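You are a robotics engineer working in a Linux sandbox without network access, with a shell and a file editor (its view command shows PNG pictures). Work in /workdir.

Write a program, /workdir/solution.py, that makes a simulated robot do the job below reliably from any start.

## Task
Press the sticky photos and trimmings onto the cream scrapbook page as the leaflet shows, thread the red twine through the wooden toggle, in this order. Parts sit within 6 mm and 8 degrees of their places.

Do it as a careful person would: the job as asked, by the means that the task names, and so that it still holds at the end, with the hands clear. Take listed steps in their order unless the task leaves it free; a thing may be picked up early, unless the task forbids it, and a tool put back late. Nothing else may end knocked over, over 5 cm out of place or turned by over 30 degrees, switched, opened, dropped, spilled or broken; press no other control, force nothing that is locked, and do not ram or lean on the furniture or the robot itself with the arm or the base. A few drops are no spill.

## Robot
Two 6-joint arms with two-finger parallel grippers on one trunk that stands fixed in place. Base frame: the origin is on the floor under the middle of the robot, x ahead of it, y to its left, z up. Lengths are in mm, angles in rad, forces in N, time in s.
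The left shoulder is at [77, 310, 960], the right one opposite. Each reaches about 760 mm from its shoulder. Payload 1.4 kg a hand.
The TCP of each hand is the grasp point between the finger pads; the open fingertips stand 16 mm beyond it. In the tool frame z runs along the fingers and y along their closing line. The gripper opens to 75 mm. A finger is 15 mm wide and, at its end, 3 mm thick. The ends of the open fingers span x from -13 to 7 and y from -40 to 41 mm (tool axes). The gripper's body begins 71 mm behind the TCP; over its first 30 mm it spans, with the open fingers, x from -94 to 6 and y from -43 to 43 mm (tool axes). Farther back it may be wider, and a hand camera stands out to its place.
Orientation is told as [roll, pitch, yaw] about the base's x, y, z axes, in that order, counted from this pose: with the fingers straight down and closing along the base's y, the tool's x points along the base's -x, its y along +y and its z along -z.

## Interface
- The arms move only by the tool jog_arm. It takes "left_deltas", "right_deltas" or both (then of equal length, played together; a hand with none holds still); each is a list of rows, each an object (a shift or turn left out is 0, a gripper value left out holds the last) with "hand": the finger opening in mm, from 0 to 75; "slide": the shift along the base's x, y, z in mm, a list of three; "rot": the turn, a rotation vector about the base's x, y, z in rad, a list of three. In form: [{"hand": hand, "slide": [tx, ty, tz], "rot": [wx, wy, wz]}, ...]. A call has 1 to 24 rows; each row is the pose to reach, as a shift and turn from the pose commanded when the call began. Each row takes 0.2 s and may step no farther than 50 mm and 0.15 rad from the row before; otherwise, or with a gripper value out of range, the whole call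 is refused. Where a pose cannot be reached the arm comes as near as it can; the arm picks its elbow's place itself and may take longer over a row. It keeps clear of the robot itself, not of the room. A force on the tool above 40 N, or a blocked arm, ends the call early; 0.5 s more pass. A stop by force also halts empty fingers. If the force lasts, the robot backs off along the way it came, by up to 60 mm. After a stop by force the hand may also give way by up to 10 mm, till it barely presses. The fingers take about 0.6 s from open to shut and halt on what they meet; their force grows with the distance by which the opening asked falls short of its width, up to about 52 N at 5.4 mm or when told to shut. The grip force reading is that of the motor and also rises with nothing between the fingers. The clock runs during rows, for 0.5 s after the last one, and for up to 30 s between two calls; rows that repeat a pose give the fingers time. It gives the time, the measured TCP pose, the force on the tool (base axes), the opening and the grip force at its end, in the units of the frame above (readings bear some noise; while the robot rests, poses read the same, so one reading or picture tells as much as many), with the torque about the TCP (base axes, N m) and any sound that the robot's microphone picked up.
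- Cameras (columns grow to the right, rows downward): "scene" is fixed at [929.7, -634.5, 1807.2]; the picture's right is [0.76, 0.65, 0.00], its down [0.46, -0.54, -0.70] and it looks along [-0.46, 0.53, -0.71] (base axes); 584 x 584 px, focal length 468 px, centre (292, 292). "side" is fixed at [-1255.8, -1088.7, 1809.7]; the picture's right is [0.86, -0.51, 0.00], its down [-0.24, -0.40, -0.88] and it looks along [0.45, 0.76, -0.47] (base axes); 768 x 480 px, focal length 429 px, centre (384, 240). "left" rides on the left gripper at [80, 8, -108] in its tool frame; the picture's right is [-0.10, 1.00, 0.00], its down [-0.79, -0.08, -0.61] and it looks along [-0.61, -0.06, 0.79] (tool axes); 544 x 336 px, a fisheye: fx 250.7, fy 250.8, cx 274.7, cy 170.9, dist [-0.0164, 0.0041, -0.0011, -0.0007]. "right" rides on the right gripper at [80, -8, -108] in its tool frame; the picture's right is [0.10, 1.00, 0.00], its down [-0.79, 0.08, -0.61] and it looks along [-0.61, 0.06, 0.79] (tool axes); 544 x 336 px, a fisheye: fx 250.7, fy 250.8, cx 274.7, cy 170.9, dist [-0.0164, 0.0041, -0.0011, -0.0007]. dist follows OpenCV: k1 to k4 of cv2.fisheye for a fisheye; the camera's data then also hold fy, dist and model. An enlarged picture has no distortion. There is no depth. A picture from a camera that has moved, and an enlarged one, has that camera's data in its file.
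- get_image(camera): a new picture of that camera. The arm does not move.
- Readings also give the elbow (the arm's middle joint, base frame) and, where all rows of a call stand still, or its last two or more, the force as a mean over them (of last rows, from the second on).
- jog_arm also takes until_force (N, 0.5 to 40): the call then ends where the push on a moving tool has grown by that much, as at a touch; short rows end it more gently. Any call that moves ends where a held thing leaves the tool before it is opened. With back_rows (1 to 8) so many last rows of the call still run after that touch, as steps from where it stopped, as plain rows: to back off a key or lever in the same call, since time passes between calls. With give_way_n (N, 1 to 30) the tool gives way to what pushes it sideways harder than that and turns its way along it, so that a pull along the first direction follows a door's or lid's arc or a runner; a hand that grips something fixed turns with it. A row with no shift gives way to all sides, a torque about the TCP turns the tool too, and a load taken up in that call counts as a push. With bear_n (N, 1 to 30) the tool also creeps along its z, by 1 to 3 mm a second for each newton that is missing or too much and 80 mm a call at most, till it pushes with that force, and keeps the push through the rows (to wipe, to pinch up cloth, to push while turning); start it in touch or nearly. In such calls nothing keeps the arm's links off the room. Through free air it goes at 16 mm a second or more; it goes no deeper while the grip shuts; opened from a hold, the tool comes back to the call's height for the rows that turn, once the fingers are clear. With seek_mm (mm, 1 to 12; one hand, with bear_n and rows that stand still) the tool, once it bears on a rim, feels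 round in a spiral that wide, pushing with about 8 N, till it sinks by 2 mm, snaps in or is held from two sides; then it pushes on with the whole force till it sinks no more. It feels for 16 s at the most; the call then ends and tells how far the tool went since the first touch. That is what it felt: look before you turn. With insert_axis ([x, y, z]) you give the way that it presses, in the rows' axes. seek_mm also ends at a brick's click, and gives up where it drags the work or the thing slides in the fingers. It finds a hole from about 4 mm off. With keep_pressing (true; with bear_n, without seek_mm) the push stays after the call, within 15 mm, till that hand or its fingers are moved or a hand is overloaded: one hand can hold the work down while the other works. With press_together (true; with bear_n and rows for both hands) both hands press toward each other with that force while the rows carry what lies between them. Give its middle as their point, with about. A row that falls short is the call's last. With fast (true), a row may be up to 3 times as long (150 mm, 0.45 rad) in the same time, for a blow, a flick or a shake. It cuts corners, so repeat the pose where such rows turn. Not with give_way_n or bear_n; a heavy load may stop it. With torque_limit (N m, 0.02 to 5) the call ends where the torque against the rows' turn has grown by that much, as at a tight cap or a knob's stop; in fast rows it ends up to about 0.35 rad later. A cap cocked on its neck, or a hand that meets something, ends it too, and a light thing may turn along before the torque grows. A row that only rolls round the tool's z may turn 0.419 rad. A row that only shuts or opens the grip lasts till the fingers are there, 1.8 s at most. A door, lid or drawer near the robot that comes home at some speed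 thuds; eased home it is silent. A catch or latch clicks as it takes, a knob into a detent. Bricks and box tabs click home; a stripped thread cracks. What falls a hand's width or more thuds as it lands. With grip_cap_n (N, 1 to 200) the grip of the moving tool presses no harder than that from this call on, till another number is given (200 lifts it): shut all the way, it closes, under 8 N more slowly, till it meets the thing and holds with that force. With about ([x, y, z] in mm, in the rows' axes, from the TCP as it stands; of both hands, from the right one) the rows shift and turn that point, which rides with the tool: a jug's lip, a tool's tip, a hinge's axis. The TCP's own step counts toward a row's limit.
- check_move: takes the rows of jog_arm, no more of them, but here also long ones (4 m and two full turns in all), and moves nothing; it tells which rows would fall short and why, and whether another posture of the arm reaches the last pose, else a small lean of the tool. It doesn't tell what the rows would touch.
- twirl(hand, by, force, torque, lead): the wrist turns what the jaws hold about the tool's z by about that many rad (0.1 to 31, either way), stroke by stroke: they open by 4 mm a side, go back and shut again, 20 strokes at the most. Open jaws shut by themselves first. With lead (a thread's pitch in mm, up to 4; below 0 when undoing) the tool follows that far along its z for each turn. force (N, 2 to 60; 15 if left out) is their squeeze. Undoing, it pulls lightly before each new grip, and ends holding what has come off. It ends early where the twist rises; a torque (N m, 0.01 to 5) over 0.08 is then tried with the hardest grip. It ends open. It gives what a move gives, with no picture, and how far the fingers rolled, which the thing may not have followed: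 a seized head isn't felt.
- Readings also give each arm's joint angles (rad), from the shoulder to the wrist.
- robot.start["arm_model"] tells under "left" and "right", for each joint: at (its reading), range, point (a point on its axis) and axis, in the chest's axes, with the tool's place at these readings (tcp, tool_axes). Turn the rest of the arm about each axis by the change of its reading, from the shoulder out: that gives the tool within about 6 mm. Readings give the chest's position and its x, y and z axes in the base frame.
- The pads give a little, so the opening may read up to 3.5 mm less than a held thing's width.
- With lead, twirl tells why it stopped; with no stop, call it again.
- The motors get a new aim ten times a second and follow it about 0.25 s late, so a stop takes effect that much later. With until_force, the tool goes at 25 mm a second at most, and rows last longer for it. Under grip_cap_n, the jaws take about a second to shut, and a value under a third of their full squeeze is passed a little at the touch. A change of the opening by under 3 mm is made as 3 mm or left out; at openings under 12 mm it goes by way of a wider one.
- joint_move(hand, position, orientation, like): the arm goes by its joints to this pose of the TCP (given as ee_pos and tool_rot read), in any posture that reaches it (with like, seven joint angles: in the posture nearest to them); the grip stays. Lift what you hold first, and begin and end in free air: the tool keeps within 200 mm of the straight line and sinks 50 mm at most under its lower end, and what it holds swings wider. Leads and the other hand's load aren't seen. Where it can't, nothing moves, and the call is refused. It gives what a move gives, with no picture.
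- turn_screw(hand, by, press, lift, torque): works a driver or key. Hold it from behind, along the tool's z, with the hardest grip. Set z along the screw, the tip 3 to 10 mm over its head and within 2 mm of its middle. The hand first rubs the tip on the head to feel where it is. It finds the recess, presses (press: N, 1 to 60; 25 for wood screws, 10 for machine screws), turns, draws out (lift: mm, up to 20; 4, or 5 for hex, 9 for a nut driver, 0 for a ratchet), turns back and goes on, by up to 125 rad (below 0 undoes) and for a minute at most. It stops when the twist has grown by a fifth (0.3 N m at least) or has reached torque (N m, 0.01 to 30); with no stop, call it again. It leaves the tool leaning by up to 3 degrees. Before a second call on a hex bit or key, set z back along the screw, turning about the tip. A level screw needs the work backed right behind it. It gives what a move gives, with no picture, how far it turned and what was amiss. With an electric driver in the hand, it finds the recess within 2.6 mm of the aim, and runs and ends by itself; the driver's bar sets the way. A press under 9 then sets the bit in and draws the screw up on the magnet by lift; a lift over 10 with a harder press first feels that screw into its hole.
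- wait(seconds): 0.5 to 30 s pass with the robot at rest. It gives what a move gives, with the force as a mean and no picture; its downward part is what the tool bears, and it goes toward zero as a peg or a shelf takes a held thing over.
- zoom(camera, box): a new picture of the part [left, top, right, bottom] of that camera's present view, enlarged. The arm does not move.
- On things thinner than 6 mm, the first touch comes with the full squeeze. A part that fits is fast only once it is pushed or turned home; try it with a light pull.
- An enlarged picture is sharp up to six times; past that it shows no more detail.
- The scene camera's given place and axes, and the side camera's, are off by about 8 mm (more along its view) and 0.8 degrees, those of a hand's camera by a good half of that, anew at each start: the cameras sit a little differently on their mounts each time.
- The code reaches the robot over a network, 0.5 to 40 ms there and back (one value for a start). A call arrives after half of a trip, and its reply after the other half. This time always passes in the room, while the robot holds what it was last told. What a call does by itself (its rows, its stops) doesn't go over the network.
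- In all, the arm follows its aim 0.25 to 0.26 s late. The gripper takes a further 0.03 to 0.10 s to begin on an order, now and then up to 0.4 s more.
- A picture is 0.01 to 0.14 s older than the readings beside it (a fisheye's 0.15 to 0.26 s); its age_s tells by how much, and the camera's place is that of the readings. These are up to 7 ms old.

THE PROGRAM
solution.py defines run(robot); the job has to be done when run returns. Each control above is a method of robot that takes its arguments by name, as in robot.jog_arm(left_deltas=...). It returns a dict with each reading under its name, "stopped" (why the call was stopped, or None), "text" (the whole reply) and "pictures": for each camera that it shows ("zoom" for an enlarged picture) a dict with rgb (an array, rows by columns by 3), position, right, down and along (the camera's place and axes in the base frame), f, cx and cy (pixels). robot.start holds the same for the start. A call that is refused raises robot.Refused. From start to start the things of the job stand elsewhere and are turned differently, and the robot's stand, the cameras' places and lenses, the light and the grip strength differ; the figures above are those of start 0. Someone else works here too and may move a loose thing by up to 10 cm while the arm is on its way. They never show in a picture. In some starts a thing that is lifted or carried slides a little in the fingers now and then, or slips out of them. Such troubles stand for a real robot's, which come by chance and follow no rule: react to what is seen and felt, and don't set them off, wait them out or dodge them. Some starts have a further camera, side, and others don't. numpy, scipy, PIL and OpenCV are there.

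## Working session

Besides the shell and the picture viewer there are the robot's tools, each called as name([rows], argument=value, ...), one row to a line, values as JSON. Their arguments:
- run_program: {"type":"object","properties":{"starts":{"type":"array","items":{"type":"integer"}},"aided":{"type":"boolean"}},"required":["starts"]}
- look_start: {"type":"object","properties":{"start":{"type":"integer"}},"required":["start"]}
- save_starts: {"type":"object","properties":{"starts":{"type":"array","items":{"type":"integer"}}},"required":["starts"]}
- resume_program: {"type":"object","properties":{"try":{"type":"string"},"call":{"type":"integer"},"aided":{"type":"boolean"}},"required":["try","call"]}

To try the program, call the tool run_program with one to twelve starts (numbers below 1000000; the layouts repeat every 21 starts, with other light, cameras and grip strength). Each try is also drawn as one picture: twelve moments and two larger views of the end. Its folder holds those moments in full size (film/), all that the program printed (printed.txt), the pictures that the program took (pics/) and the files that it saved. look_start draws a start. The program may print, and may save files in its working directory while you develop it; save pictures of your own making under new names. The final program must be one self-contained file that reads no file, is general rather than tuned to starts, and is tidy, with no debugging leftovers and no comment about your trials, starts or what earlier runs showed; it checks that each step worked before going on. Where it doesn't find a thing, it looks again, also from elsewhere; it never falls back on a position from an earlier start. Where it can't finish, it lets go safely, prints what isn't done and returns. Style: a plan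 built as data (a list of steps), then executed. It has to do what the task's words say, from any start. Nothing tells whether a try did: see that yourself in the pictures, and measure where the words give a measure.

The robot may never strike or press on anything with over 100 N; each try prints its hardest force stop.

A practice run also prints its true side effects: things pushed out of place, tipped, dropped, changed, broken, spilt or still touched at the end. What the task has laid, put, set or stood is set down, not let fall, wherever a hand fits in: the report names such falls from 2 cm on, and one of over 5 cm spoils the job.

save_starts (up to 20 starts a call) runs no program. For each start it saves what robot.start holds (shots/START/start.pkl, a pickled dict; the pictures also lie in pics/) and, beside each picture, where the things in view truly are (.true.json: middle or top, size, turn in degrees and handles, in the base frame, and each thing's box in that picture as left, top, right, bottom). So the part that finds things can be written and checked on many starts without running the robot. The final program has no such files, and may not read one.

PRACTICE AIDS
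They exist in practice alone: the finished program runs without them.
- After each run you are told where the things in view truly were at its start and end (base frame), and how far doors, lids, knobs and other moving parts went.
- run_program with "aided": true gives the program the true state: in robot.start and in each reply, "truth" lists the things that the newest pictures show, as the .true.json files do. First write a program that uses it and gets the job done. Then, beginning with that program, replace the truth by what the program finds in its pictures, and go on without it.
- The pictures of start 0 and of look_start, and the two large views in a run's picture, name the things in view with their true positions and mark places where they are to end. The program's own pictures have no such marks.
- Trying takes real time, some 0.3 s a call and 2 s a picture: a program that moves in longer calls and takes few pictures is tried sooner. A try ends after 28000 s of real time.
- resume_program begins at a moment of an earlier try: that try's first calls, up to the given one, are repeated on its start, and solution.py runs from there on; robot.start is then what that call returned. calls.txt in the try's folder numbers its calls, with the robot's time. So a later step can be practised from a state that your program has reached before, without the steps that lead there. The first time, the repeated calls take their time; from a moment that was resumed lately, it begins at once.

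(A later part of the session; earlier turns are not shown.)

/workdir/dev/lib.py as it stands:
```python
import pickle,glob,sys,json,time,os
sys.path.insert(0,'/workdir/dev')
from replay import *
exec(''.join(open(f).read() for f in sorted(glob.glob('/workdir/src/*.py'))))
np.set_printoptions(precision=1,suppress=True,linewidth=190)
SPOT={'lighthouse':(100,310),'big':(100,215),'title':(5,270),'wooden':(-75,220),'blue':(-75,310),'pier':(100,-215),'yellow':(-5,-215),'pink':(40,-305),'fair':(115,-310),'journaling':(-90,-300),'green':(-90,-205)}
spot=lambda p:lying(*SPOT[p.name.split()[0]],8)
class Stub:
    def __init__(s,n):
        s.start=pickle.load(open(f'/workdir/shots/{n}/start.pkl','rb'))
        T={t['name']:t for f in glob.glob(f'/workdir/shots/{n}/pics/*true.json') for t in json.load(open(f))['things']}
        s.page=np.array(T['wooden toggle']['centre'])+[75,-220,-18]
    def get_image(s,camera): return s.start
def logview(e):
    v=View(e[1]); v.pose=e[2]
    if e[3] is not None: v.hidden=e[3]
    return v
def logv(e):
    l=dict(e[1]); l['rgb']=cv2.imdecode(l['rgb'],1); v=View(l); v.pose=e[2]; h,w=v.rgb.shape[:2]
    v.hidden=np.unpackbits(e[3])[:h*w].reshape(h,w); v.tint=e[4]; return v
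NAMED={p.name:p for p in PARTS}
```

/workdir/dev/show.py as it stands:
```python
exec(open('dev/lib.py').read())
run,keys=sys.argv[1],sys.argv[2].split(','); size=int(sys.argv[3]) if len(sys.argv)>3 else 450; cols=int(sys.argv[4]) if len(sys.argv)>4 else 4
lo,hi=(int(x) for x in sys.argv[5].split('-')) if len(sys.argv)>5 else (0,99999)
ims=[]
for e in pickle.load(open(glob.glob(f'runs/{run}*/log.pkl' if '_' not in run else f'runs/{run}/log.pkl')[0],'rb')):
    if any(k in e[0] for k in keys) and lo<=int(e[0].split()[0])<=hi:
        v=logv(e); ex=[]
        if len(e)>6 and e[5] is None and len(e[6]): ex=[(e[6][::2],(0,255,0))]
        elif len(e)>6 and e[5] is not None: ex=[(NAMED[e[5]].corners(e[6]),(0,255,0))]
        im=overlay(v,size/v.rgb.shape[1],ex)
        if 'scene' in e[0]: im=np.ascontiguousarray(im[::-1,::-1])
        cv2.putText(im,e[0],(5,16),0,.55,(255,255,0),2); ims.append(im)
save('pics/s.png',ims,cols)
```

View /workdir/pics/s.png

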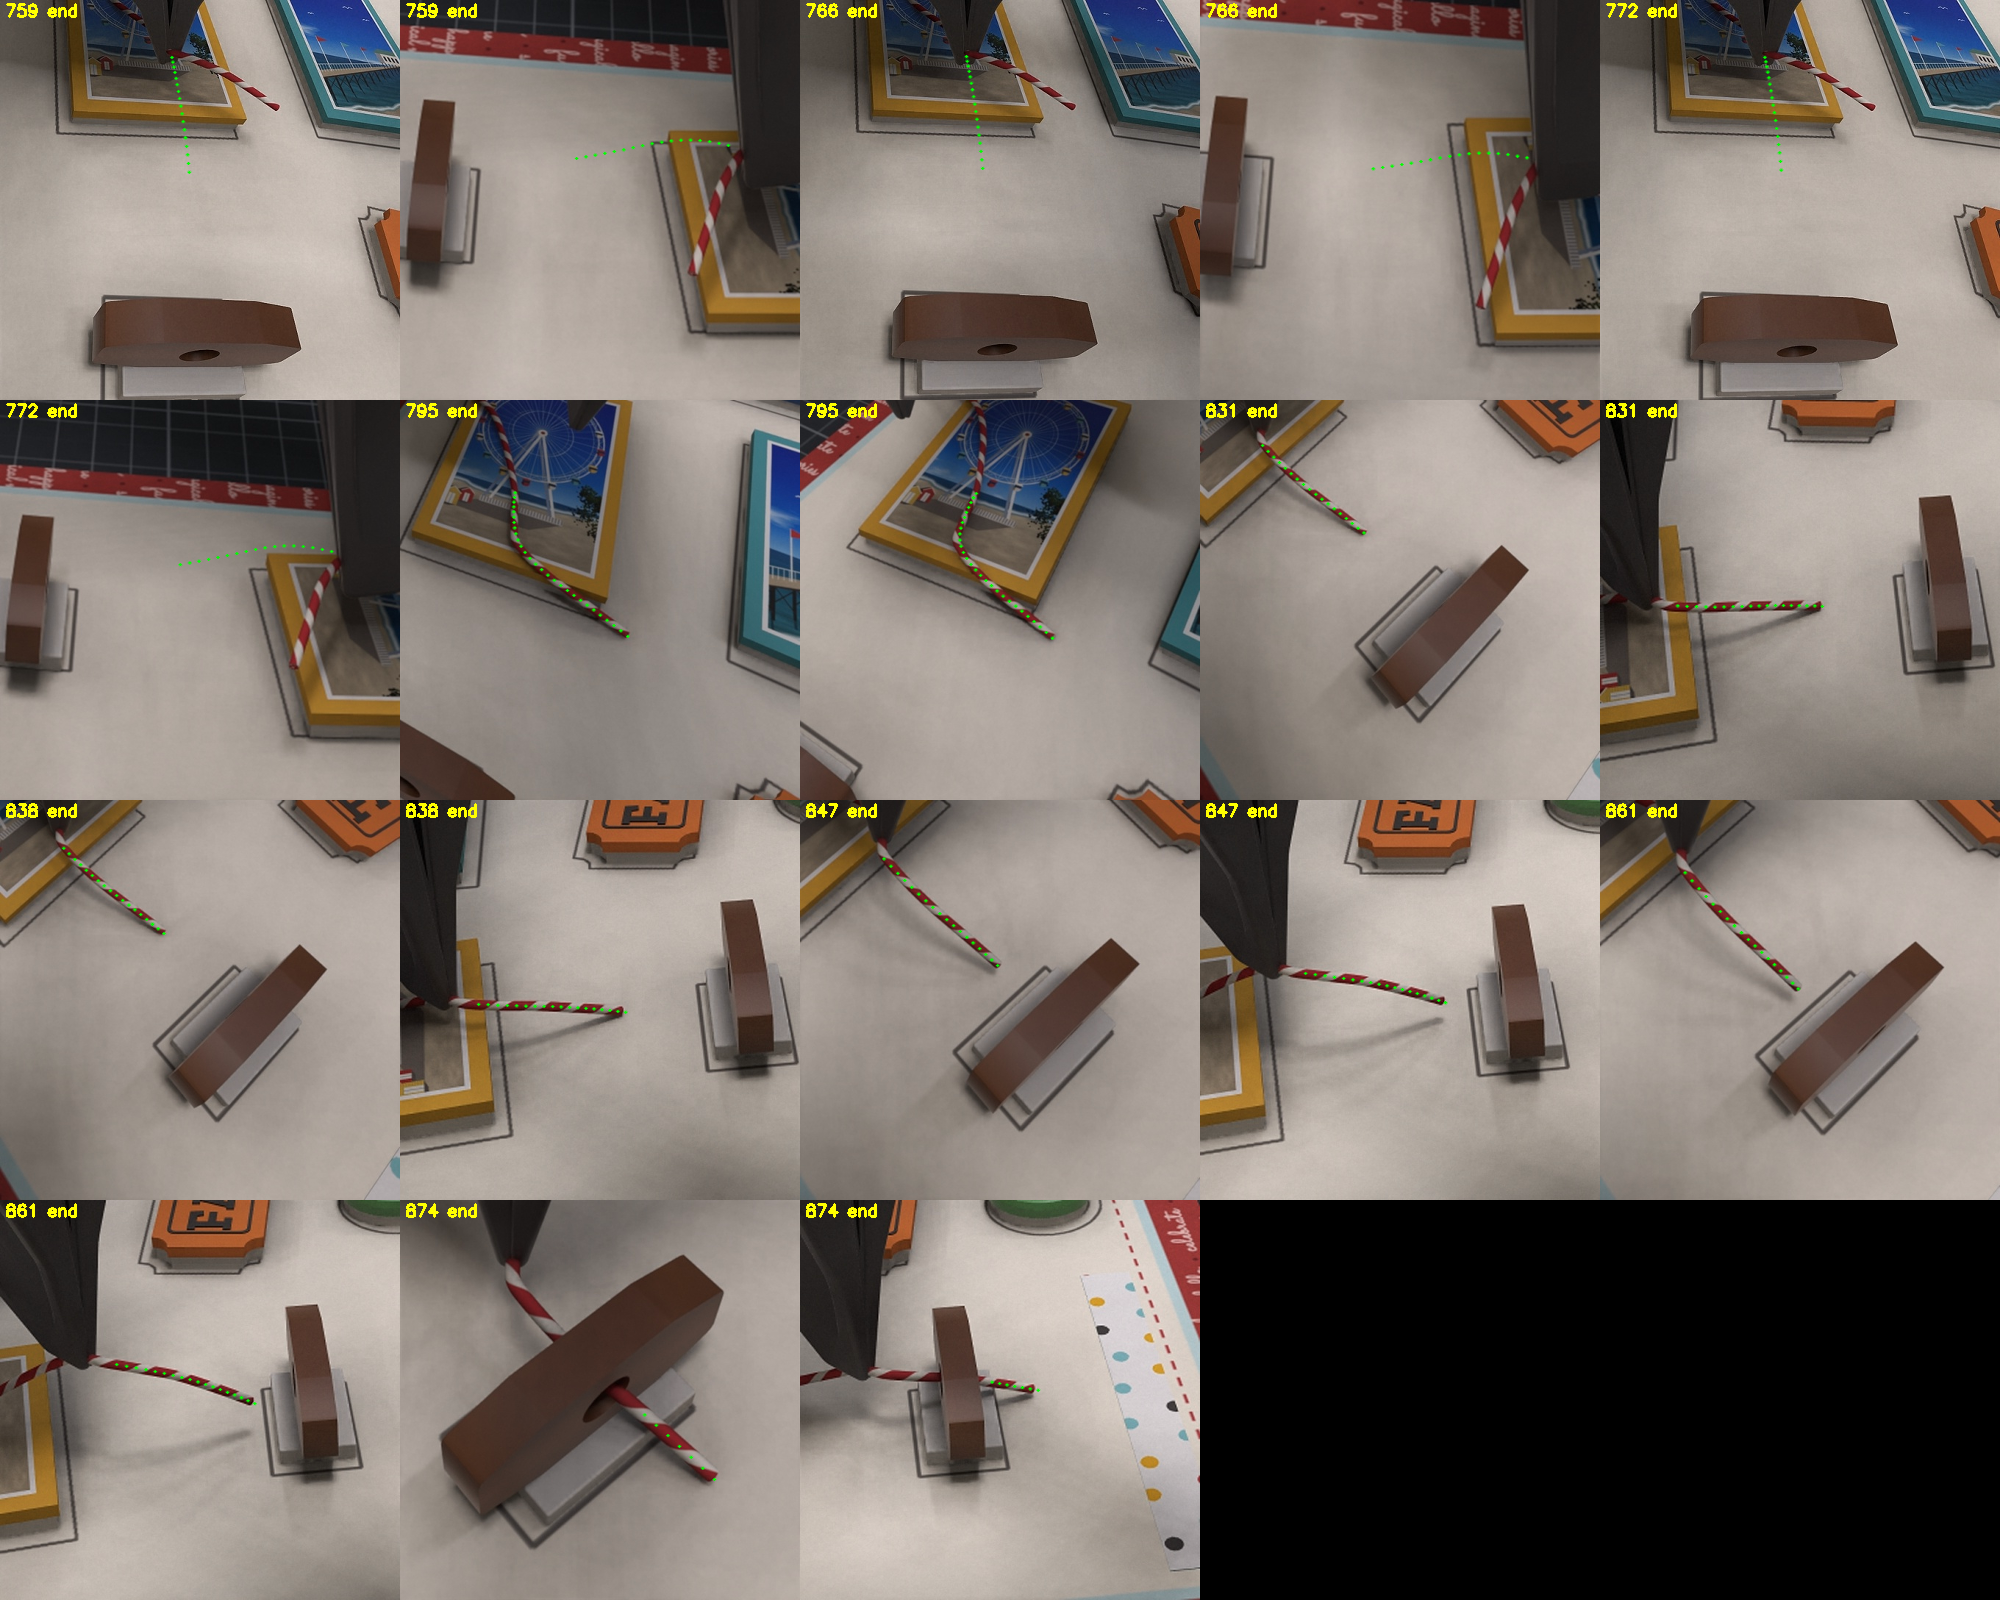

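```bash
cd /workdir && F='File "\|Traceback\|step\.action\|~~\|r=f(\|^$'; for n in 6 2 15 17; do echo "== $n"; grep -A200 "DONE green" runs/034_start$n/trace.txt | grep -v "$F\|rest\|^    \|strands\| end \|run_path\|REVIEWED" | cut -c1-135 | head -34; done
```

```text
== 6
 596   613 DONE green button off [-0.8 -0.9  0.   0.4  0. ] true [-1. -1.  4.  1.  0.]
 631   645   pinch [106.6 464.   -7.9  -3.8  15. ] got [107.6 464.   -7.9  -3.6  15.1] 0.7 [-2.2  0.   0.4]
 631   645 took left [107.6 464.   -7.9  -3.6  15.1] [-41.   -0.4   5.   -8.5  -0.    6.7] (array([118., 482.,  -9.]), np.float64(-3.0)
 632   647   att [  0.  -5. -20.]
 641   664   look right [91.  91.  31.6 24.9 86.7 94.8 93. ] [-72.9 -32.3 138.8  89.4  11.7]
 644   664   see True [-10.5  89.2  18.    0.1  20.3] tip in hand [-40.8   1.2   4.3] way [95.  -4.9 30.8] tip in hole [29.5  4.5  3.9]
 644   664   att [  0.  -5. -20.]
 653   672   see True [-27.5  86.2  11.3  -0.3  20.3] tip in hand [-40.8   1.7   4.1] way [94.9 -7.7 30.6] tip in hole [12.8  2.3 -2.9]
 658   678   lined True [ 5.9 -0.7 -0.6]
 667   686   inserted True [-62.4  84.4   5.2  -0.3  20.5] (array([-20., 120.,   8.]), np.float64(15.0), array([-103.,   87.,  -53.,   
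 674   697   sides [72, 22] [array([-77.4,  87.2, -41.3,  87.2,  -7.1,  93.2]), array([ -84.8,   87.3,  -95.9,   86.8, -106. ,   85.7])
 697   720   pinch [-37.3  87.3   1.9   1.8   5. ] got [-38.2  88.9   2.7   2.1   4.8] 1.1 [-0.8 -0.2  4.3]
 705   729   sides [73, 41] [array([-77.4,  87.1, -41.6,  86. , -10.6, 101.3]), array([ -84.8,   87.3, -103. ,   93.7, -122.8,   96.5])
 731   756   pinch [-37.6  86.1   1.9   4.1   5. ] got [-34.7  88.2   7.2   4.1   5.5] 0.0 [-0.2 -0.2 10.9]
 739   766   sides [90, 60] [array([-77.3,  87.5, -37.3,  87.8, -29.3, 130.4]), array([ -84.6,   87.4, -104. ,  109.8, -128.9,  123.9])
 745   773   sides [89, 60] [array([-77.3,  87.5, -37.6,  87.6, -29.2, 130.4]), array([ -84.6,   87.4, -104. ,  109.9, -129.2,  123.9])
 746   776 PRINT The page is finished and the twine is threaded.
== 2
 603   650 DONE green button off [-1.7  0.3 -0.   0.3  0. ] true [-2. -1.  4.  1.  0.]
 642   687   pinch [106.2 464.1  -7.3  -3.9  15. ] got [105.7 464.1  -7.4  -3.7  15.1] 1.2 [ 0.1 -0.2  0.7]
 642   687 took left [105.7 464.1  -7.4  -3.7  15.1] [-39.2  -0.5   4.9  -6.9  -0.1   6.3] (array([117., 482.,  -9.]), np.float64(-3.0)
 643   688   att [ 0. -5.  0.]
 654   705   see True [-11.3  90.5  20.3   0.2   5. ] tip in hand [-39.9  -2.3   3.9] way [95.6 10.2 27.3] tip in hole [29.2  0.6  6.6]
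 654   705   att [ 0. -5.  0.]
 663   713   see True [-28.7  90.9  12.3  -0.1   4.9] tip in hand [-40.1  -2.9   3.5] way [96.1 12.2 24.7] tip in hole [12.2  0.2 -1.5]
 666   716   lined True [10.9 -0.1 -0.7]
 673   721   inserted False [-30.1  90.5  13.1  -0.1   4.9] (array([  5., 136.,   8.]), np.float64(20.0), array([-70.,  87., -22.,  90.
 675   722 PRINT Could not put the twine's tip through the toggle: the right arm was stopped on its way
 710   757   pinch [-29.8  93.7   8.2   7.6  15. ] got [-29.8  93.    9.7   7.6  15.2] 0.0 [-0.5 -0.7  2.1]
 710   757 took right [-29.8  93.    9.7   7.6  15.2] [-40.4  -6.5   3.2  -8.3   0.4   3.8] (array([  5., 137.,   6.]), np.float64(11.0
 711   759   att [-15.   0.   0.]
 721   770   see True [-13.9  83.8  16.8 -14.6   0.4] tip in hand [-39.7  -7.4  -4.4] way [88.6 27.3 37.4] tip in hole [26.9 -1.3 -1.8]
 721   770   att [-15.   0.   0.]
 730   777   see True [-25.8  82.9  16.7 -15.3   0.2] tip in hand [-40.   -6.2  -4.9] way [89.8 24.5 36.6] tip in hole [15.  -0.4 -2.1]
 735   783   lined True [ 4.9 -0.1 -0.2]
 744   790   inserted True [-61.8  84.   10.9 -14.7   0.1] (array([-20., 120.,   8.]), np.float64(14.0), array([-101.,   91.,  -49.,   
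 751   800   sides [69, 20] [array([-77.4,  87.9, -43.5,  85.7,  -9.8,  88.8]), array([ -84.8,   88. ,  -94.9,   88.9, -104.1,   88.7])
 774   824   pinch [-37.5  85.5   1.9  -0.7   5. ] got [-38.4  85.5   3.1  -0.6   4.8] 0.8 [-1.3 -0.4  3.5]
 782   833   sides [82, 37] [array([-77.4,  88. , -36.5,  86.2,  -9.7, 107.6]), array([ -84.8,   88. , -102.5,   90.6, -120.6,   90.8])
 807   859   pinch [-37.5  86.2   1.9   1.3   5. ] got [-38.4  88.5   2.8   1.4   4.7] 1.2 [-1.9 -0.6  6.6]
 815   868   sides [72, 44] [array([-77.4,  87.8, -41.9,  86.6, -10.2,  98.2]), array([ -84.8,   87.9, -105.3,   92.9, -126.2,   93.1])
 825   879   sides [72, 44] [array([-77.4,  87.8, -41.9,  86.6, -10.1,  98.1]), array([ -84.8,   88. , -105.3,   92.9, -126.1,   93.2])
 826   882 PRINT The page is finished and the twine is threaded.
== 15
 577   620 DONE green button off [-0.5 -0.7 -0.   0.2  0. ] true [-1. -1.  4.  1.  0.]
 618   662   pinch [106.3 464.   -7.2  -3.8  15. ] got [106.7 464.4 -11.1  -4.   15. ] 1.2 [-1.  -0.3  0.9]
 618   662 took left [106.7 464.4 -11.1  -4.   15. ] [-39.2  -0.9   8.2  -6.9  -0.5  10.3] (array([117., 482.,  -9.]), np.float64(-3.0)
 619   664   att [-15.   0.   0.]
 630   681   see False [-13.2  81.6  16.2 -15.    0.3] tip in hand [-39.2  -0.9   8.2] way [97.8 -0.7 21.1] tip in hole [28.7  2.7 10.5
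 631   682 PRINT Could not put the twine's tip through the toggle: the right arm was stopped on its way
 663   713   pinch [-15.4  83.7  10.1  -6.3  15. ] got [-15.   82.9  10.8  -6.3  15.2] 0.0 [-0.4  0.3  1. ]
 663   713 took left [-15.   82.9  10.8  -6.3  15.2] [-41.4  -0.9   3.7  -8.7   0.7   4.1] (array([ 15., 124.,   7.]), np.float64(12.0)
 664   714   att [0. 0. 0.]
 675   726   see True [-11.3  88.2  13.7  -0.1   0.3] tip in hand [-39.7   1.2  -5.8] way [89.2 -4.  45. ] tip in hole [28.9  1.4 -5.9]
 675   726   att [0. 0. 0.]
 684   733   see True [-26.6  89.5  20.    0.2   0.2] tip in hand [-40.3   1.5  -7.1] way [89.4 -4.8 44.5] tip in hole [13.   2.8 -1. ]
 688   738   lined True [ 5.5 -0.2  1. ]
 697   745   inserted True [-57.2  88.3  12.4   0.    0.2] (array([-13., 125.,   8.]), np.float64(15.0), array([-97.,  88., -97.,  88.,
 705   756   sides [90, 16] [array([-76.9,  88.3, -32.2,  92.8,   9.1, 105.4]), array([-84.3,  88.4, -91.4,  84.6, -98.2,  82.9])] (arr
 729   780   pinch [-37.2  92.4   1.9   4.    5. ] got [-37.7  92.6   3.3   4.1   4.8] 1.2 [-0.9  0.6  1.2]
 737   788   sides [97, 38] [array([-76.9,  88.1, -30. ,  96.8,  -1.4, 130.6]), array([ -84.3,   88.3, -102.5,   83.9, -119.3,   77.8])
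 748   801   pinch [-37.9  95.4   1.9   6.5   5. ] got [-39.   95.3   3.2   6.1   5.1] 0.2 [-1.2  0.8  1.6]
 756   809   sides [89, 48] [array([-76.9,  88.3, -33.6,  93.1, -15.9, 130.6]), array([ -84.3,   88.3, -107.2,   92.7, -128.5,   84.6])
 762   818   sides [90, 48] [array([-76.9,  88.3, -33.1,  93.1, -15.9, 130.5]), array([ -84.3,   88.3, -107.5,   92.5, -128.8,   84.1])
 763   821 PRINT The page is finished and the twine is threaded.
== 17
 602   645 DONE green button off [ 0.2 -0.7 -0.   0.8  0. ] true [ 0. -1.  4.  1.  0.]
 634   674   pinch [106.1 464.   -7.3  -3.7  15. ] got [106.5 463.9  -8.2  -3.7  15.3] 0.0 [ 0.3 -0.1  0.6]
 634   674 took left [106.5 463.9  -8.2  -3.7  15.3] [-39.8  -0.3   5.4  -7.6   0.    7.2] (array([117., 482.,  -9.]), np.float64(-1.0)
 635   676   att [ 0. -5.  0.]
 646   693   see True [-11.1  90.2  18.6  -0.2   5. ] tip in hand [-39.9  -2.7   5. ] way [95.4 11.6 27.8] tip in hole [29.3 -1.2  6.2]
 646   693   att [-5. -5.  0.]
 653   697   see True [-14.1  91.5  14.1  -0.8   4.8] tip in hand [-40.2  -3.    4.7] way [95.6 12.3 26.8] tip in hole [25.9  0.2  1.4]
 655   698   lined True [25.8  0.1  1.4]
 662   702   inserted False [-14.2  91.4  14.2  -0.8   4.8] (array([ 14., 141.,   9.]), np.float64(22.0), array([-54.,  89.,  -9.,  91.
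 664   703 PRINT Could not put the twine's tip through the toggle: the right arm was stopped on its way
 695   734   pinch [-16.9  94.4  10.   12.1  15. ] got [-16.2  95.2  11.2  12.1  15.1] 0.0 [-0.6 -0.3  1.2]
 695   734 took right [-16.2  95.2  11.2  12.1  15.1] [-41.8  -7.4   2.7  -9.7  -0.8   2. ] (array([ 13., 141.,   6.]), np.float64(11.0
 696   735   att [-15.   0.   0.]
 706   746   see True [-11.   85.3  17.7 -14.8   0.3] tip in hand [-39.9  -7.1  -9.4] way [84.8 23.3 47.5] tip in hole [29.2 -0.2 -5.8]
 706   746   att [-15.   0.   0.]
 715   754   see True [-25.5  82.4  23.2 -15.    0.4] tip in hand [-40.1  -6.4  -9.7] way [87.7 20.  43.7] tip in hole [14.7 -2.2 -0.4]
 720   760   lined True [ 7.  -0.   0.4]
 729   767   inserted False [-50.8  84.5  16.9 -14.8   0.2] (array([-11., 125.,   9.]), np.float64(18.0), array([-91.,  89., -47.,  84.
 731   768 PRINT Could not put the twine's tip through the toggle: the left arm was stopped on its way
 772   810   pinch [-30.   91.8   7.4   0.4  15. ] got [-28.   96.5   9.6   0.2  15.4] 0.0 [-0.6 -0.3  3. ]
 772   810 took right [-28.   96.5   9.6   0.2  15.4] [-41.   -4.4  15.4 -10.3  -4.6   4.2] (array([ -9., 131.,   8.]), np.float64(13.0
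 773   812   att [ -5. -15.  -0.]
 778   820 PRINT Could not put the twine's tip through the toggle: the left arm was stopped on its way
 784   832 PRINT Not done: put the twine's tip through the toggle; feed the twine through the toggle; check the finished page; check th
```

```bash
cd /workdir && python dev/show.py 034_start15 end 400 4 600-700; cp pics/s.png pics/s2.png; python dev/show.py 034_start9 "title" 400 4 375-412; python - <<'E'
import cv2,numpy as np
a,b=cv2.imread('/workdir/pics/s2.png'),cv2.imread('/workdir/pics/s.png'); cv2.imwrite('/workdir/pics/s.png',np.vstack([a[:800],b]))
E
grep " end \| see " runs/034_start15/trace.txt | head -3 | cut -c1-220
```

```text
 603   646   end (54, array([ 66.8, 466.3, -13.4,  91.5, 464.9,  -3.2, 116.7, 463.3,  -7.5])) exp [ 65.5 466.1  -9.  118.4 463.3  -9. ]
 630   681   end (27, array([-52.2,  89.7,  23.7, -40.3,  87.4,  28.1, -27.7,  85. ,  29.4])) exp [-52.5  90.3  24.4 -21.1  82.4  26.3]
 630   681   see False [-13.2  81.6  16.2 -15.    0.3] tip in hand [-39.2  -0.9   8.2] way [97.8 -0.7 21.1] tip in hole [28.7  2.7 10.5]
```

View /workdir/pics/s.png

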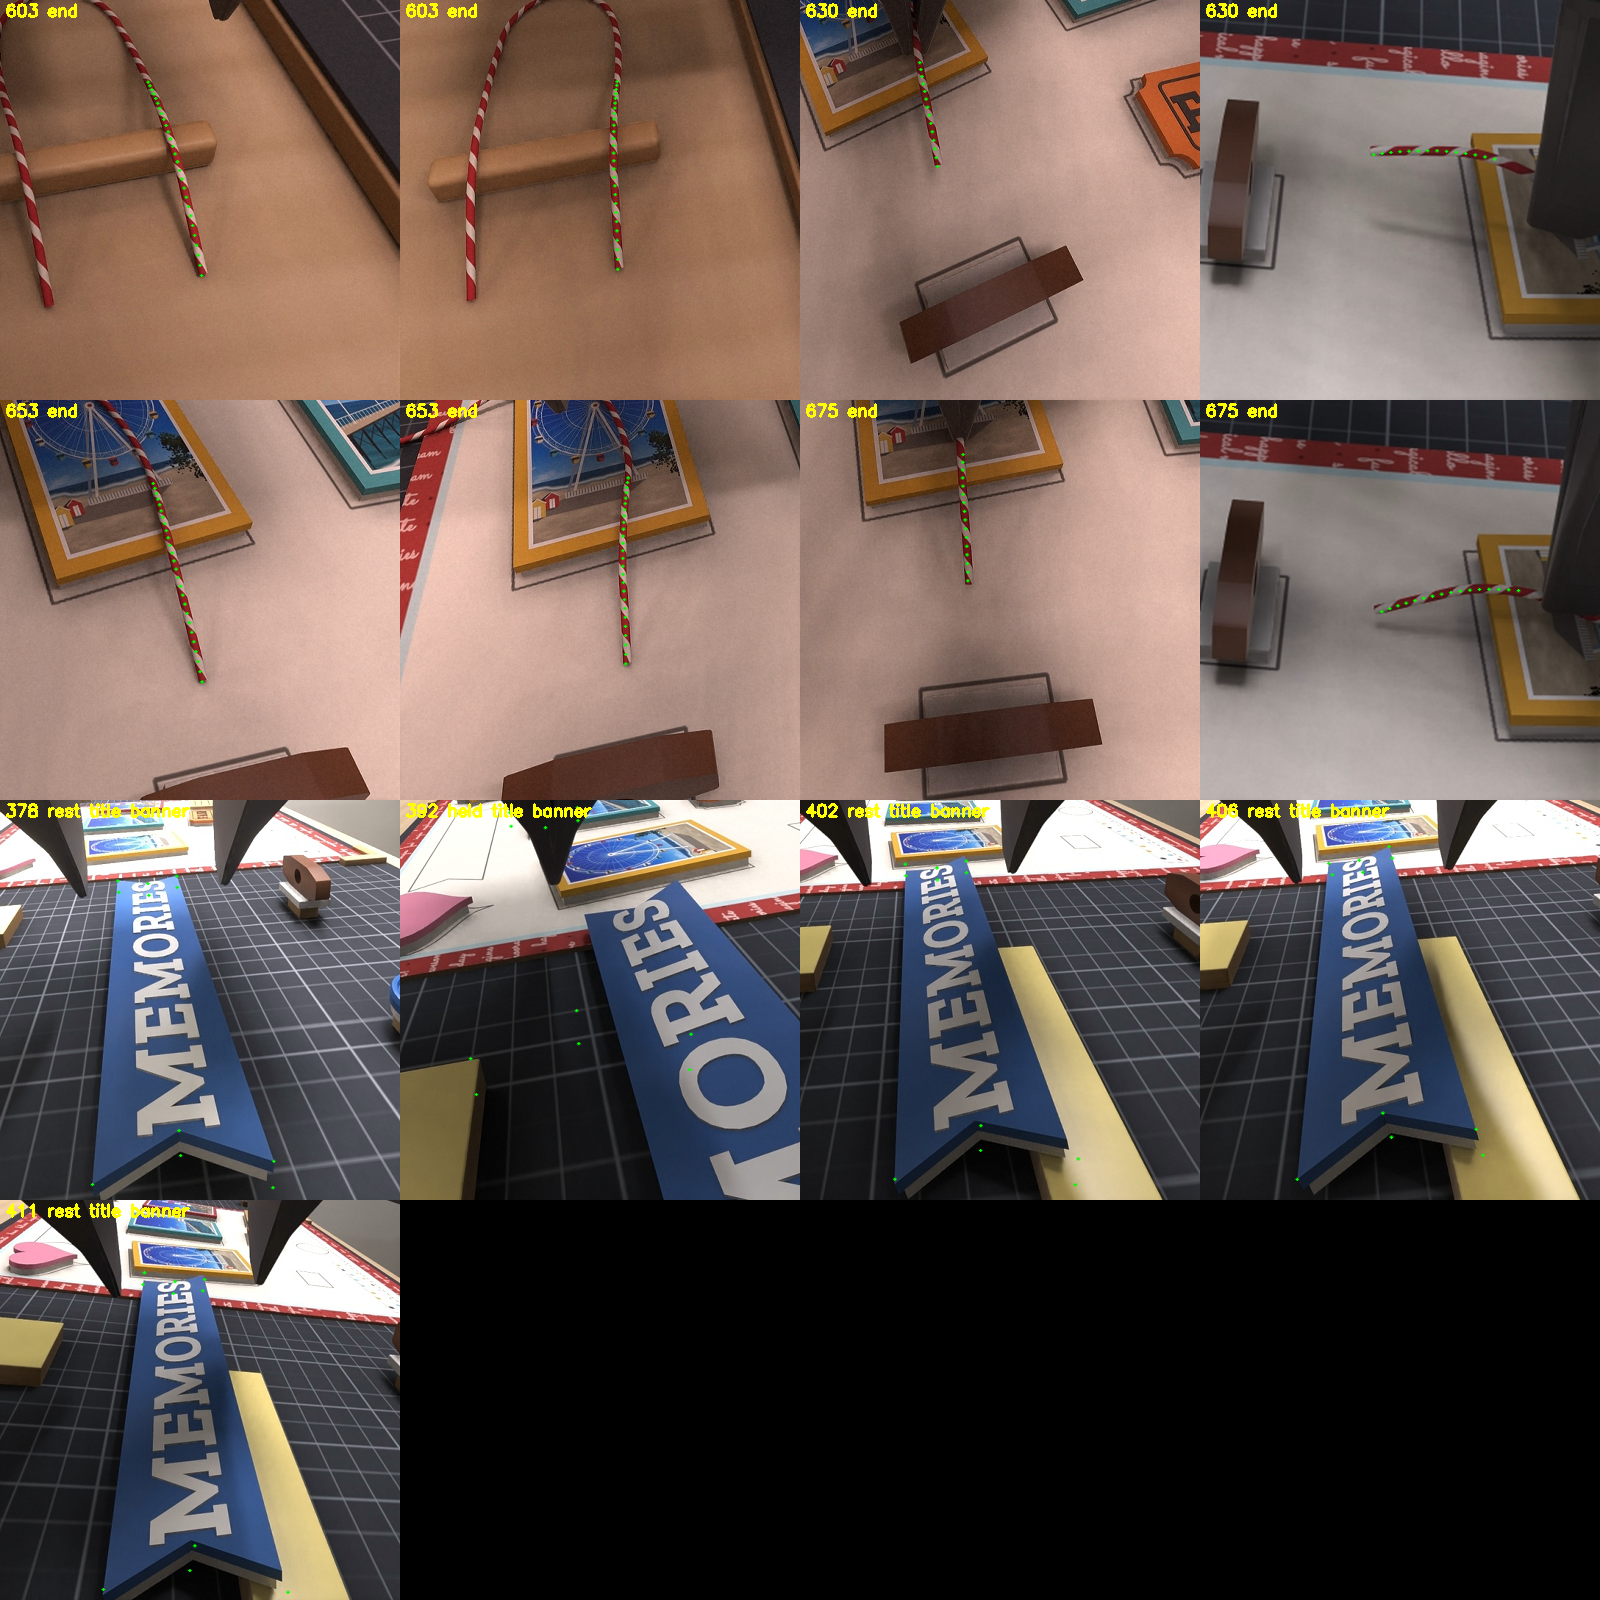

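```bash
cd /workdir; wc -l src/*.py dev/*.py; cat src/a_geom.py src/b_kit.py
```

```text
   114 src/a_geom.py
   117 src/b_kit.py
   222 src/c_view.py
   115 src/d_parts.py
    88 src/d_twine.py
   328 src/e_arm.py
   121 src/f_plan.py
   230 src/g_job.py
   269 src/h_twine.py
    53 src/i_run.py
    39 dev/base.py
    19 dev/cur.py
    17 dev/e1.py
    27 dev/e2.py
    26 dev/e3.py
    41 dev/fitpage.py
     5 dev/full.py
    35 dev/kin.py
    21 dev/lib.py
     6 dev/mk.py
    13 dev/mont.py
    17 dev/mosaic.py
    43 dev/mosaic2.py
    40 dev/reach.py
    37 dev/replay.py
    12 dev/sheet.py
    13 dev/show.py
   103 dev/spy.py
    27 dev/t1.py
    10 dev/t10.py
    26 dev/t11.py
    22 dev/t12.py
    16 dev/t13.py
    14 dev/t14.py
    17 dev/t15.py
    15 dev/t16.py
    15 dev/t17.py
    15 dev/t18.py
    12 dev/t19.py
    29 dev/t2.py
     7 dev/t20.py
     8 dev/t21.py
     7 dev/t22.py
    18 dev/t23.py
    17 dev/t24.py
    12 dev/t25.py
    10 dev/t26.py
     7 dev/t27.py
    14 dev/t28.py
     9 dev/t29.py
    35 dev/t3.py
    19 dev/t30.py
    25 dev/t4.py
     9 dev/t5.py
    18 dev/t6.py
    22 dev/t7.py
    11 dev/t8.py
    23 dev/t9.py
   116 dev/vis.py
    22 dev/x1.py
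    10 dev/x2.py
    45 dev/x3.py
    16 dev/x4.py
    15 dev/x5.py
     8 dev/x6.py
    18 dev/x7.py
    53 dev/x_survey.py
  2963 total
"""Builds the seaside scrapbook page and threads the twine through its toggle.

Lengths are in mm. Unless said otherwise, poses are 4 x 4 matrices in the board frame: its origin is
on the mat under the middle of the page, x toward the page's top, y to its left, z up. The printed
lines of the page and the mat tell a hand's camera where it is in that frame.
"""
from collections import Counter
from contextlib import suppress
from dataclasses import dataclass
from itertools import islice, product
from operator import itemgetter
from typing import Callable

import cv2
import numpy as np
from numpy.linalg import inv, norm
from scipy.signal import savgol_filter
from scipy.spatial.transform import Rotation


class Failed(Exception):
    """A step did not work."""


# ---------------------------------------------------------------- geometry

UP = np.array([0.0, 0.0, 1.0])


def turn(vector):
    return cv2.Rodrigues(np.asarray(vector, float))[0]


def frame(rotation=np.eye(3), point=(0, 0, 0)):
    pose = np.eye(4)
    pose[:3, :3], pose[:3, 3] = rotation, point
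    return pose


def attitude(yaw=0.0, pitch=0.0, roll=0.0):
    """Degrees; a positive pitch lifts the x axis, so that fingers reach forward."""
    yaw, pitch, roll = np.radians([yaw, pitch, roll])
    return turn([0, 0, yaw]) @ turn([0, -pitch, 0]) @ turn([roll, 0, 0])


def lying(x, y, z=0.0, yaw=0.0):
    return frame(attitude(yaw), (x, y, z))


def heading(pose):
    return np.degrees(np.arctan2(pose[1, 0], pose[0, 0]))


def slope(pose):
    return np.degrees(np.arccos(np.clip(pose[2, 2], -1, 1)))


def wrap(angle, period=360.0):
    return (angle + period / 2) % period - period / 2


def apply(pose, points):
    return np.asarray(points, float) @ pose[:3, :3].T + pose[:3, 3]


def shifted(pose, shift):
    return frame(pose[:3, :3], pose[:3, 3] + shift)


def at_level(pose, z):
    return shifted(pose, (z - pose[2, 3]) * UP)


def nudged(pose, change):
    return frame(turn(change[3:]) @ pose[:3, :3], pose[:3, 3] + change[:3])


def gap(to, since):
    """The shift and the turn (a rotation vector) that take one pose to another."""
    rotation = Rotation.from_matrix(to[:3, :3] @ since[:3, :3].T)
    return np.r_[to[:3, 3] - since[:3, 3], rotation.as_rotvec()]


def unit(vectors):
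    return vectors / np.maximum(norm(vectors, axis=-1, keepdims=True), 1e-9)


def angle_about(axis, since, to):
    return np.arctan2(axis @ np.cross(since, to), since @ to - (axis @ since) * (axis @ to))


def at_height(points, z):
    return np.c_[points, np.full(len(points), float(z))]


def rectangle(half_x, half_y):
    return np.array([(1, 1), (1, -1), (-1, -1), (-1, 1)]) * [float(half_x), half_y]


def circle(radius, corners=24):
    angle = -np.arange(corners) * 2 * np.pi / corners
    return radius * np.c_[np.cos(angle), np.sin(angle)]


def along(outline, step):
    """Evenly spread points on a clockwise polygon, and the outward normals there."""
    points, normals = [], []
    for a, b in zip(outline, np.roll(outline, -1, 0)):
        count = max(1, int(norm(b - a) / step))
        points.append(a + (np.arange(count)[:, None] + 0.5) / count * (b - a))
        normals.append(np.tile(unit(b - a)[::-1] * [-1, 1], (count, 1)))
    return np.vstack(points), np.vstack(normals)


# ---------------------------------------------------------------- the kit and its leaflet

PAGE_Z, TABLE_Z, REST_Z = 2.0, -14.0, 8.0    # tops of the page, the table and the parts' blocks
PAGE_HALF, MAT_HALF = (138.7, 142.4), (163.0, 418.0)
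MAT_COLOUR = np.array([-0.04, 0.12])
PAD = 4.0                                    # thickness of the sticky pad under each part
HOLE = np.array([0.0, 0.0, 12.0])            # the middle of the toggle's hole, which runs along its x


@dataclass(frozen=True, eq=False)
class Part:
    name: str
    outline: np.ndarray    # seen from above
    colour: tuple          # of its rim: log(red / green) and log(blue / green), the page being (0, 0)
    period: float          # the turn after which its outline looks the same
    place: tuple           # x, y, z and yaw of its underside, as the leaflet shows
    holds: tuple           # x, y, yaw and width of each way to pinch it, the best first
    height: float = 7.0
    pinch: float = 1.0     # how far above its underside the fingers end
    profile: tuple = ()    # seen along x, if it stands upright
    stitched: bool = False    # round, so that only its cross stitch shows how it is turned

    @property
    def target(self):
        return lying(*self.place)

    @property
    def turn_doubt(self):
        """How many degrees a fit to its outline may turn it."""
        return 0.1 if self.stitched else 8.0

    def sits(self, pose, limits):
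        """Whether a pose is within so many mm and degrees of its place."""
        off = gap(pose, self.target)
        return norm(off[:3]) < limits[0] and np.degrees(norm(off[3:])) < limits[1]

    def body(self):
        """Its coloured body as a prism: the prism's frame in the part's, its outline and half its depth."""
        if self.profile:
            return frame(attitude(pitch=90), HOLE), np.array(self.profile, float), self.outline[0, 0]
        return lying(0, 0, (self.height + PAD) / 2), self.outline, (self.height - PAD) / 2

    def corners(self, pose, margin=0.0):
        outline = self.outline + margin * unit(self.outline)
        return apply(pose, np.vstack([at_height(outline, 0), at_height(outline, self.height)]))


def heart_outline():
    t = -np.arange(28) * 2 * np.pi / 28
    height = 2 + 13 * np.cos(t) - 5 * np.cos(2 * t) - 2 * np.cos(3 * t) - np.cos(4 * t)
    return 1.3 * np.c_[height, 16 * np.sin(t) ** 3]


def photo(name, colour, place):
    return Part(name, rectangle(41, 27), colour, 180, place, tuple((x, 0, 0, 54) for x in (0, -15, 15)))


def button(name, radius, colour, place):
    holds = tuple((0, 0, yaw, 2 * radius) for yaw in (0, 25, -25, 50, -50, 90, -90))
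    return Part(name, circle(radius - 0.15), colour, 90, place, holds, 8, stitched=True)


LIGHTHOUSE = photo("lighthouse photo", (0.85, 0.05), (14, -92, PAGE_Z, -6))
PIER = photo("pier photo", (-0.55, 0.1), (22, 0, PAGE_Z, 0))
WHEEL = photo("big wheel photo", (0.28, -0.8), (14, 92, PAGE_Z, 6))
TICKET = Part("fair ticket",
              np.array([(14, 22), (14, -22), (9, -27), (-9, -27), (-14, -22), (-14, 22), (-9, 27), (9, 27.0)]),
              (0.6, -0.5), 180, (-62, -2, PAGE_Z, -8), ((0, 0, 0, 54), (0, 0, 90, 28), (0, 0, -90, 28)))
TAG = Part("journaling tag", np.array([(21, 38), (21, -26), (10.5, -38), (-10.5, -38), (-21, -26), (-21, 38)]),
           (0.2, -0.31), 360, (-84, -88, PAGE_Z, -8), ((0, 2, 90, 42), (0, 2, -90, 42)))
STAR = Part("yellow star", circle(1, 10) * np.tile([25, 14], 5)[:, None], (0.17, -0.75), 72, (106, -116, PAGE_Z, 0),
            ((0.7, -2.3, 18, 45), (0.7, 2.3, -18, 45), (-1.9, 1.4, 54, 45), (-1.9, -1.4, -54, 45)))
HEART = Part("pink heart", heart_outline(), (0.4, 0.17), 360, (106, 116, PAGE_Z, 12), ((7, 0, 0, 41.6),))
BANNER = Part("title banner", np.array([(17, 78), (17, -78), (0, -70), (-17, -78), (-17, 78), (0, 70.0)]),
              (-0.34, 0.43), 180, (106, 0, PAGE_Z, 0),
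              tuple((0, y, yaw, 34) for y in (0, -25, 25) for yaw in (90, -90)))
TOGGLE = Part("wooden toggle", rectangle(3.7, 20), (0.3, -0.13), 180, (-80, 88, PAGE_Z, 0), ((0, 0, 0, 40),), 20, 6,
              ((8, 10), (8, -10), (4.7, -20), (-4.7, -20), (-8, -10), (-8, 10), (-4.7, 20), (4.7, 20)))
BLUE = button("blue button", 12, (-0.42, 0.48), (-86.4, -104.8, PAGE_Z + 7, -4))
GREEN = button("green button", 14, (-0.44, -0.42), (-112, 0, PAGE_Z, 0))
PARTS = (LIGHTHOUSE, PIER, WHEEL, TICKET, TAG, STAR, HEART, BANNER, TOGGLE, BLUE, GREEN)
TOGGLE_PAD = rectangle(8, 13)
TWINE_RADIUS = 1.5

DARK_LINE, LIGHT_LINE, EDGE = range(3)


def printed_marks():
    """Rows of point, normal, kind and rank; the lower the rank, the harder a mark is to mistake."""
    rows = []

    def add(points, normals, z, kind, rank):
        normals = np.broadcast_to(normals, points.shape)
        rows.append(np.c_[at_height(points, z), at_height(normals, 0), np.tile([kind, rank], (len(points), 1))])

    for part in PARTS:
        x, y, z, yaw = part.place
        if z == PAGE_Z:
            points, normals = along(TOGGLE_PAD if part is TOGGLE else part.outline, 4)
            spin = attitude(yaw)[:2, :2].T
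            add((points + 1.2 * normals) @ spin + (x, y), normals @ spin, PAGE_Z, DARK_LINE, 1)
    points, normals = along(rectangle(*PAGE_HALF), 5)
    add(points, -normals, PAGE_Z, EDGE, 0)
    points, normals = along(rectangle(*MAT_HALF), 8)
    beside = np.abs(points[:, 1]) > 165
    add(points[beside], normals[beside], 0, EDGE, 0)
    for side in (1, -1):
        for x in range(-150, 151, 10):
            add(np.array([(x, side * y) for y in range(165, 400, 10)]), (1, 0), 0, LIGHT_LINE, 1 + bool(x % 50))
        for y in range(170, 401, 10):
            add(np.array([(x, side * y) for x in range(-145, 150, 10)]), (0, 1), 0, LIGHT_LINE, 1 + bool(y % 50))
    return np.vstack(rows)


MARKS = printed_marks()
```

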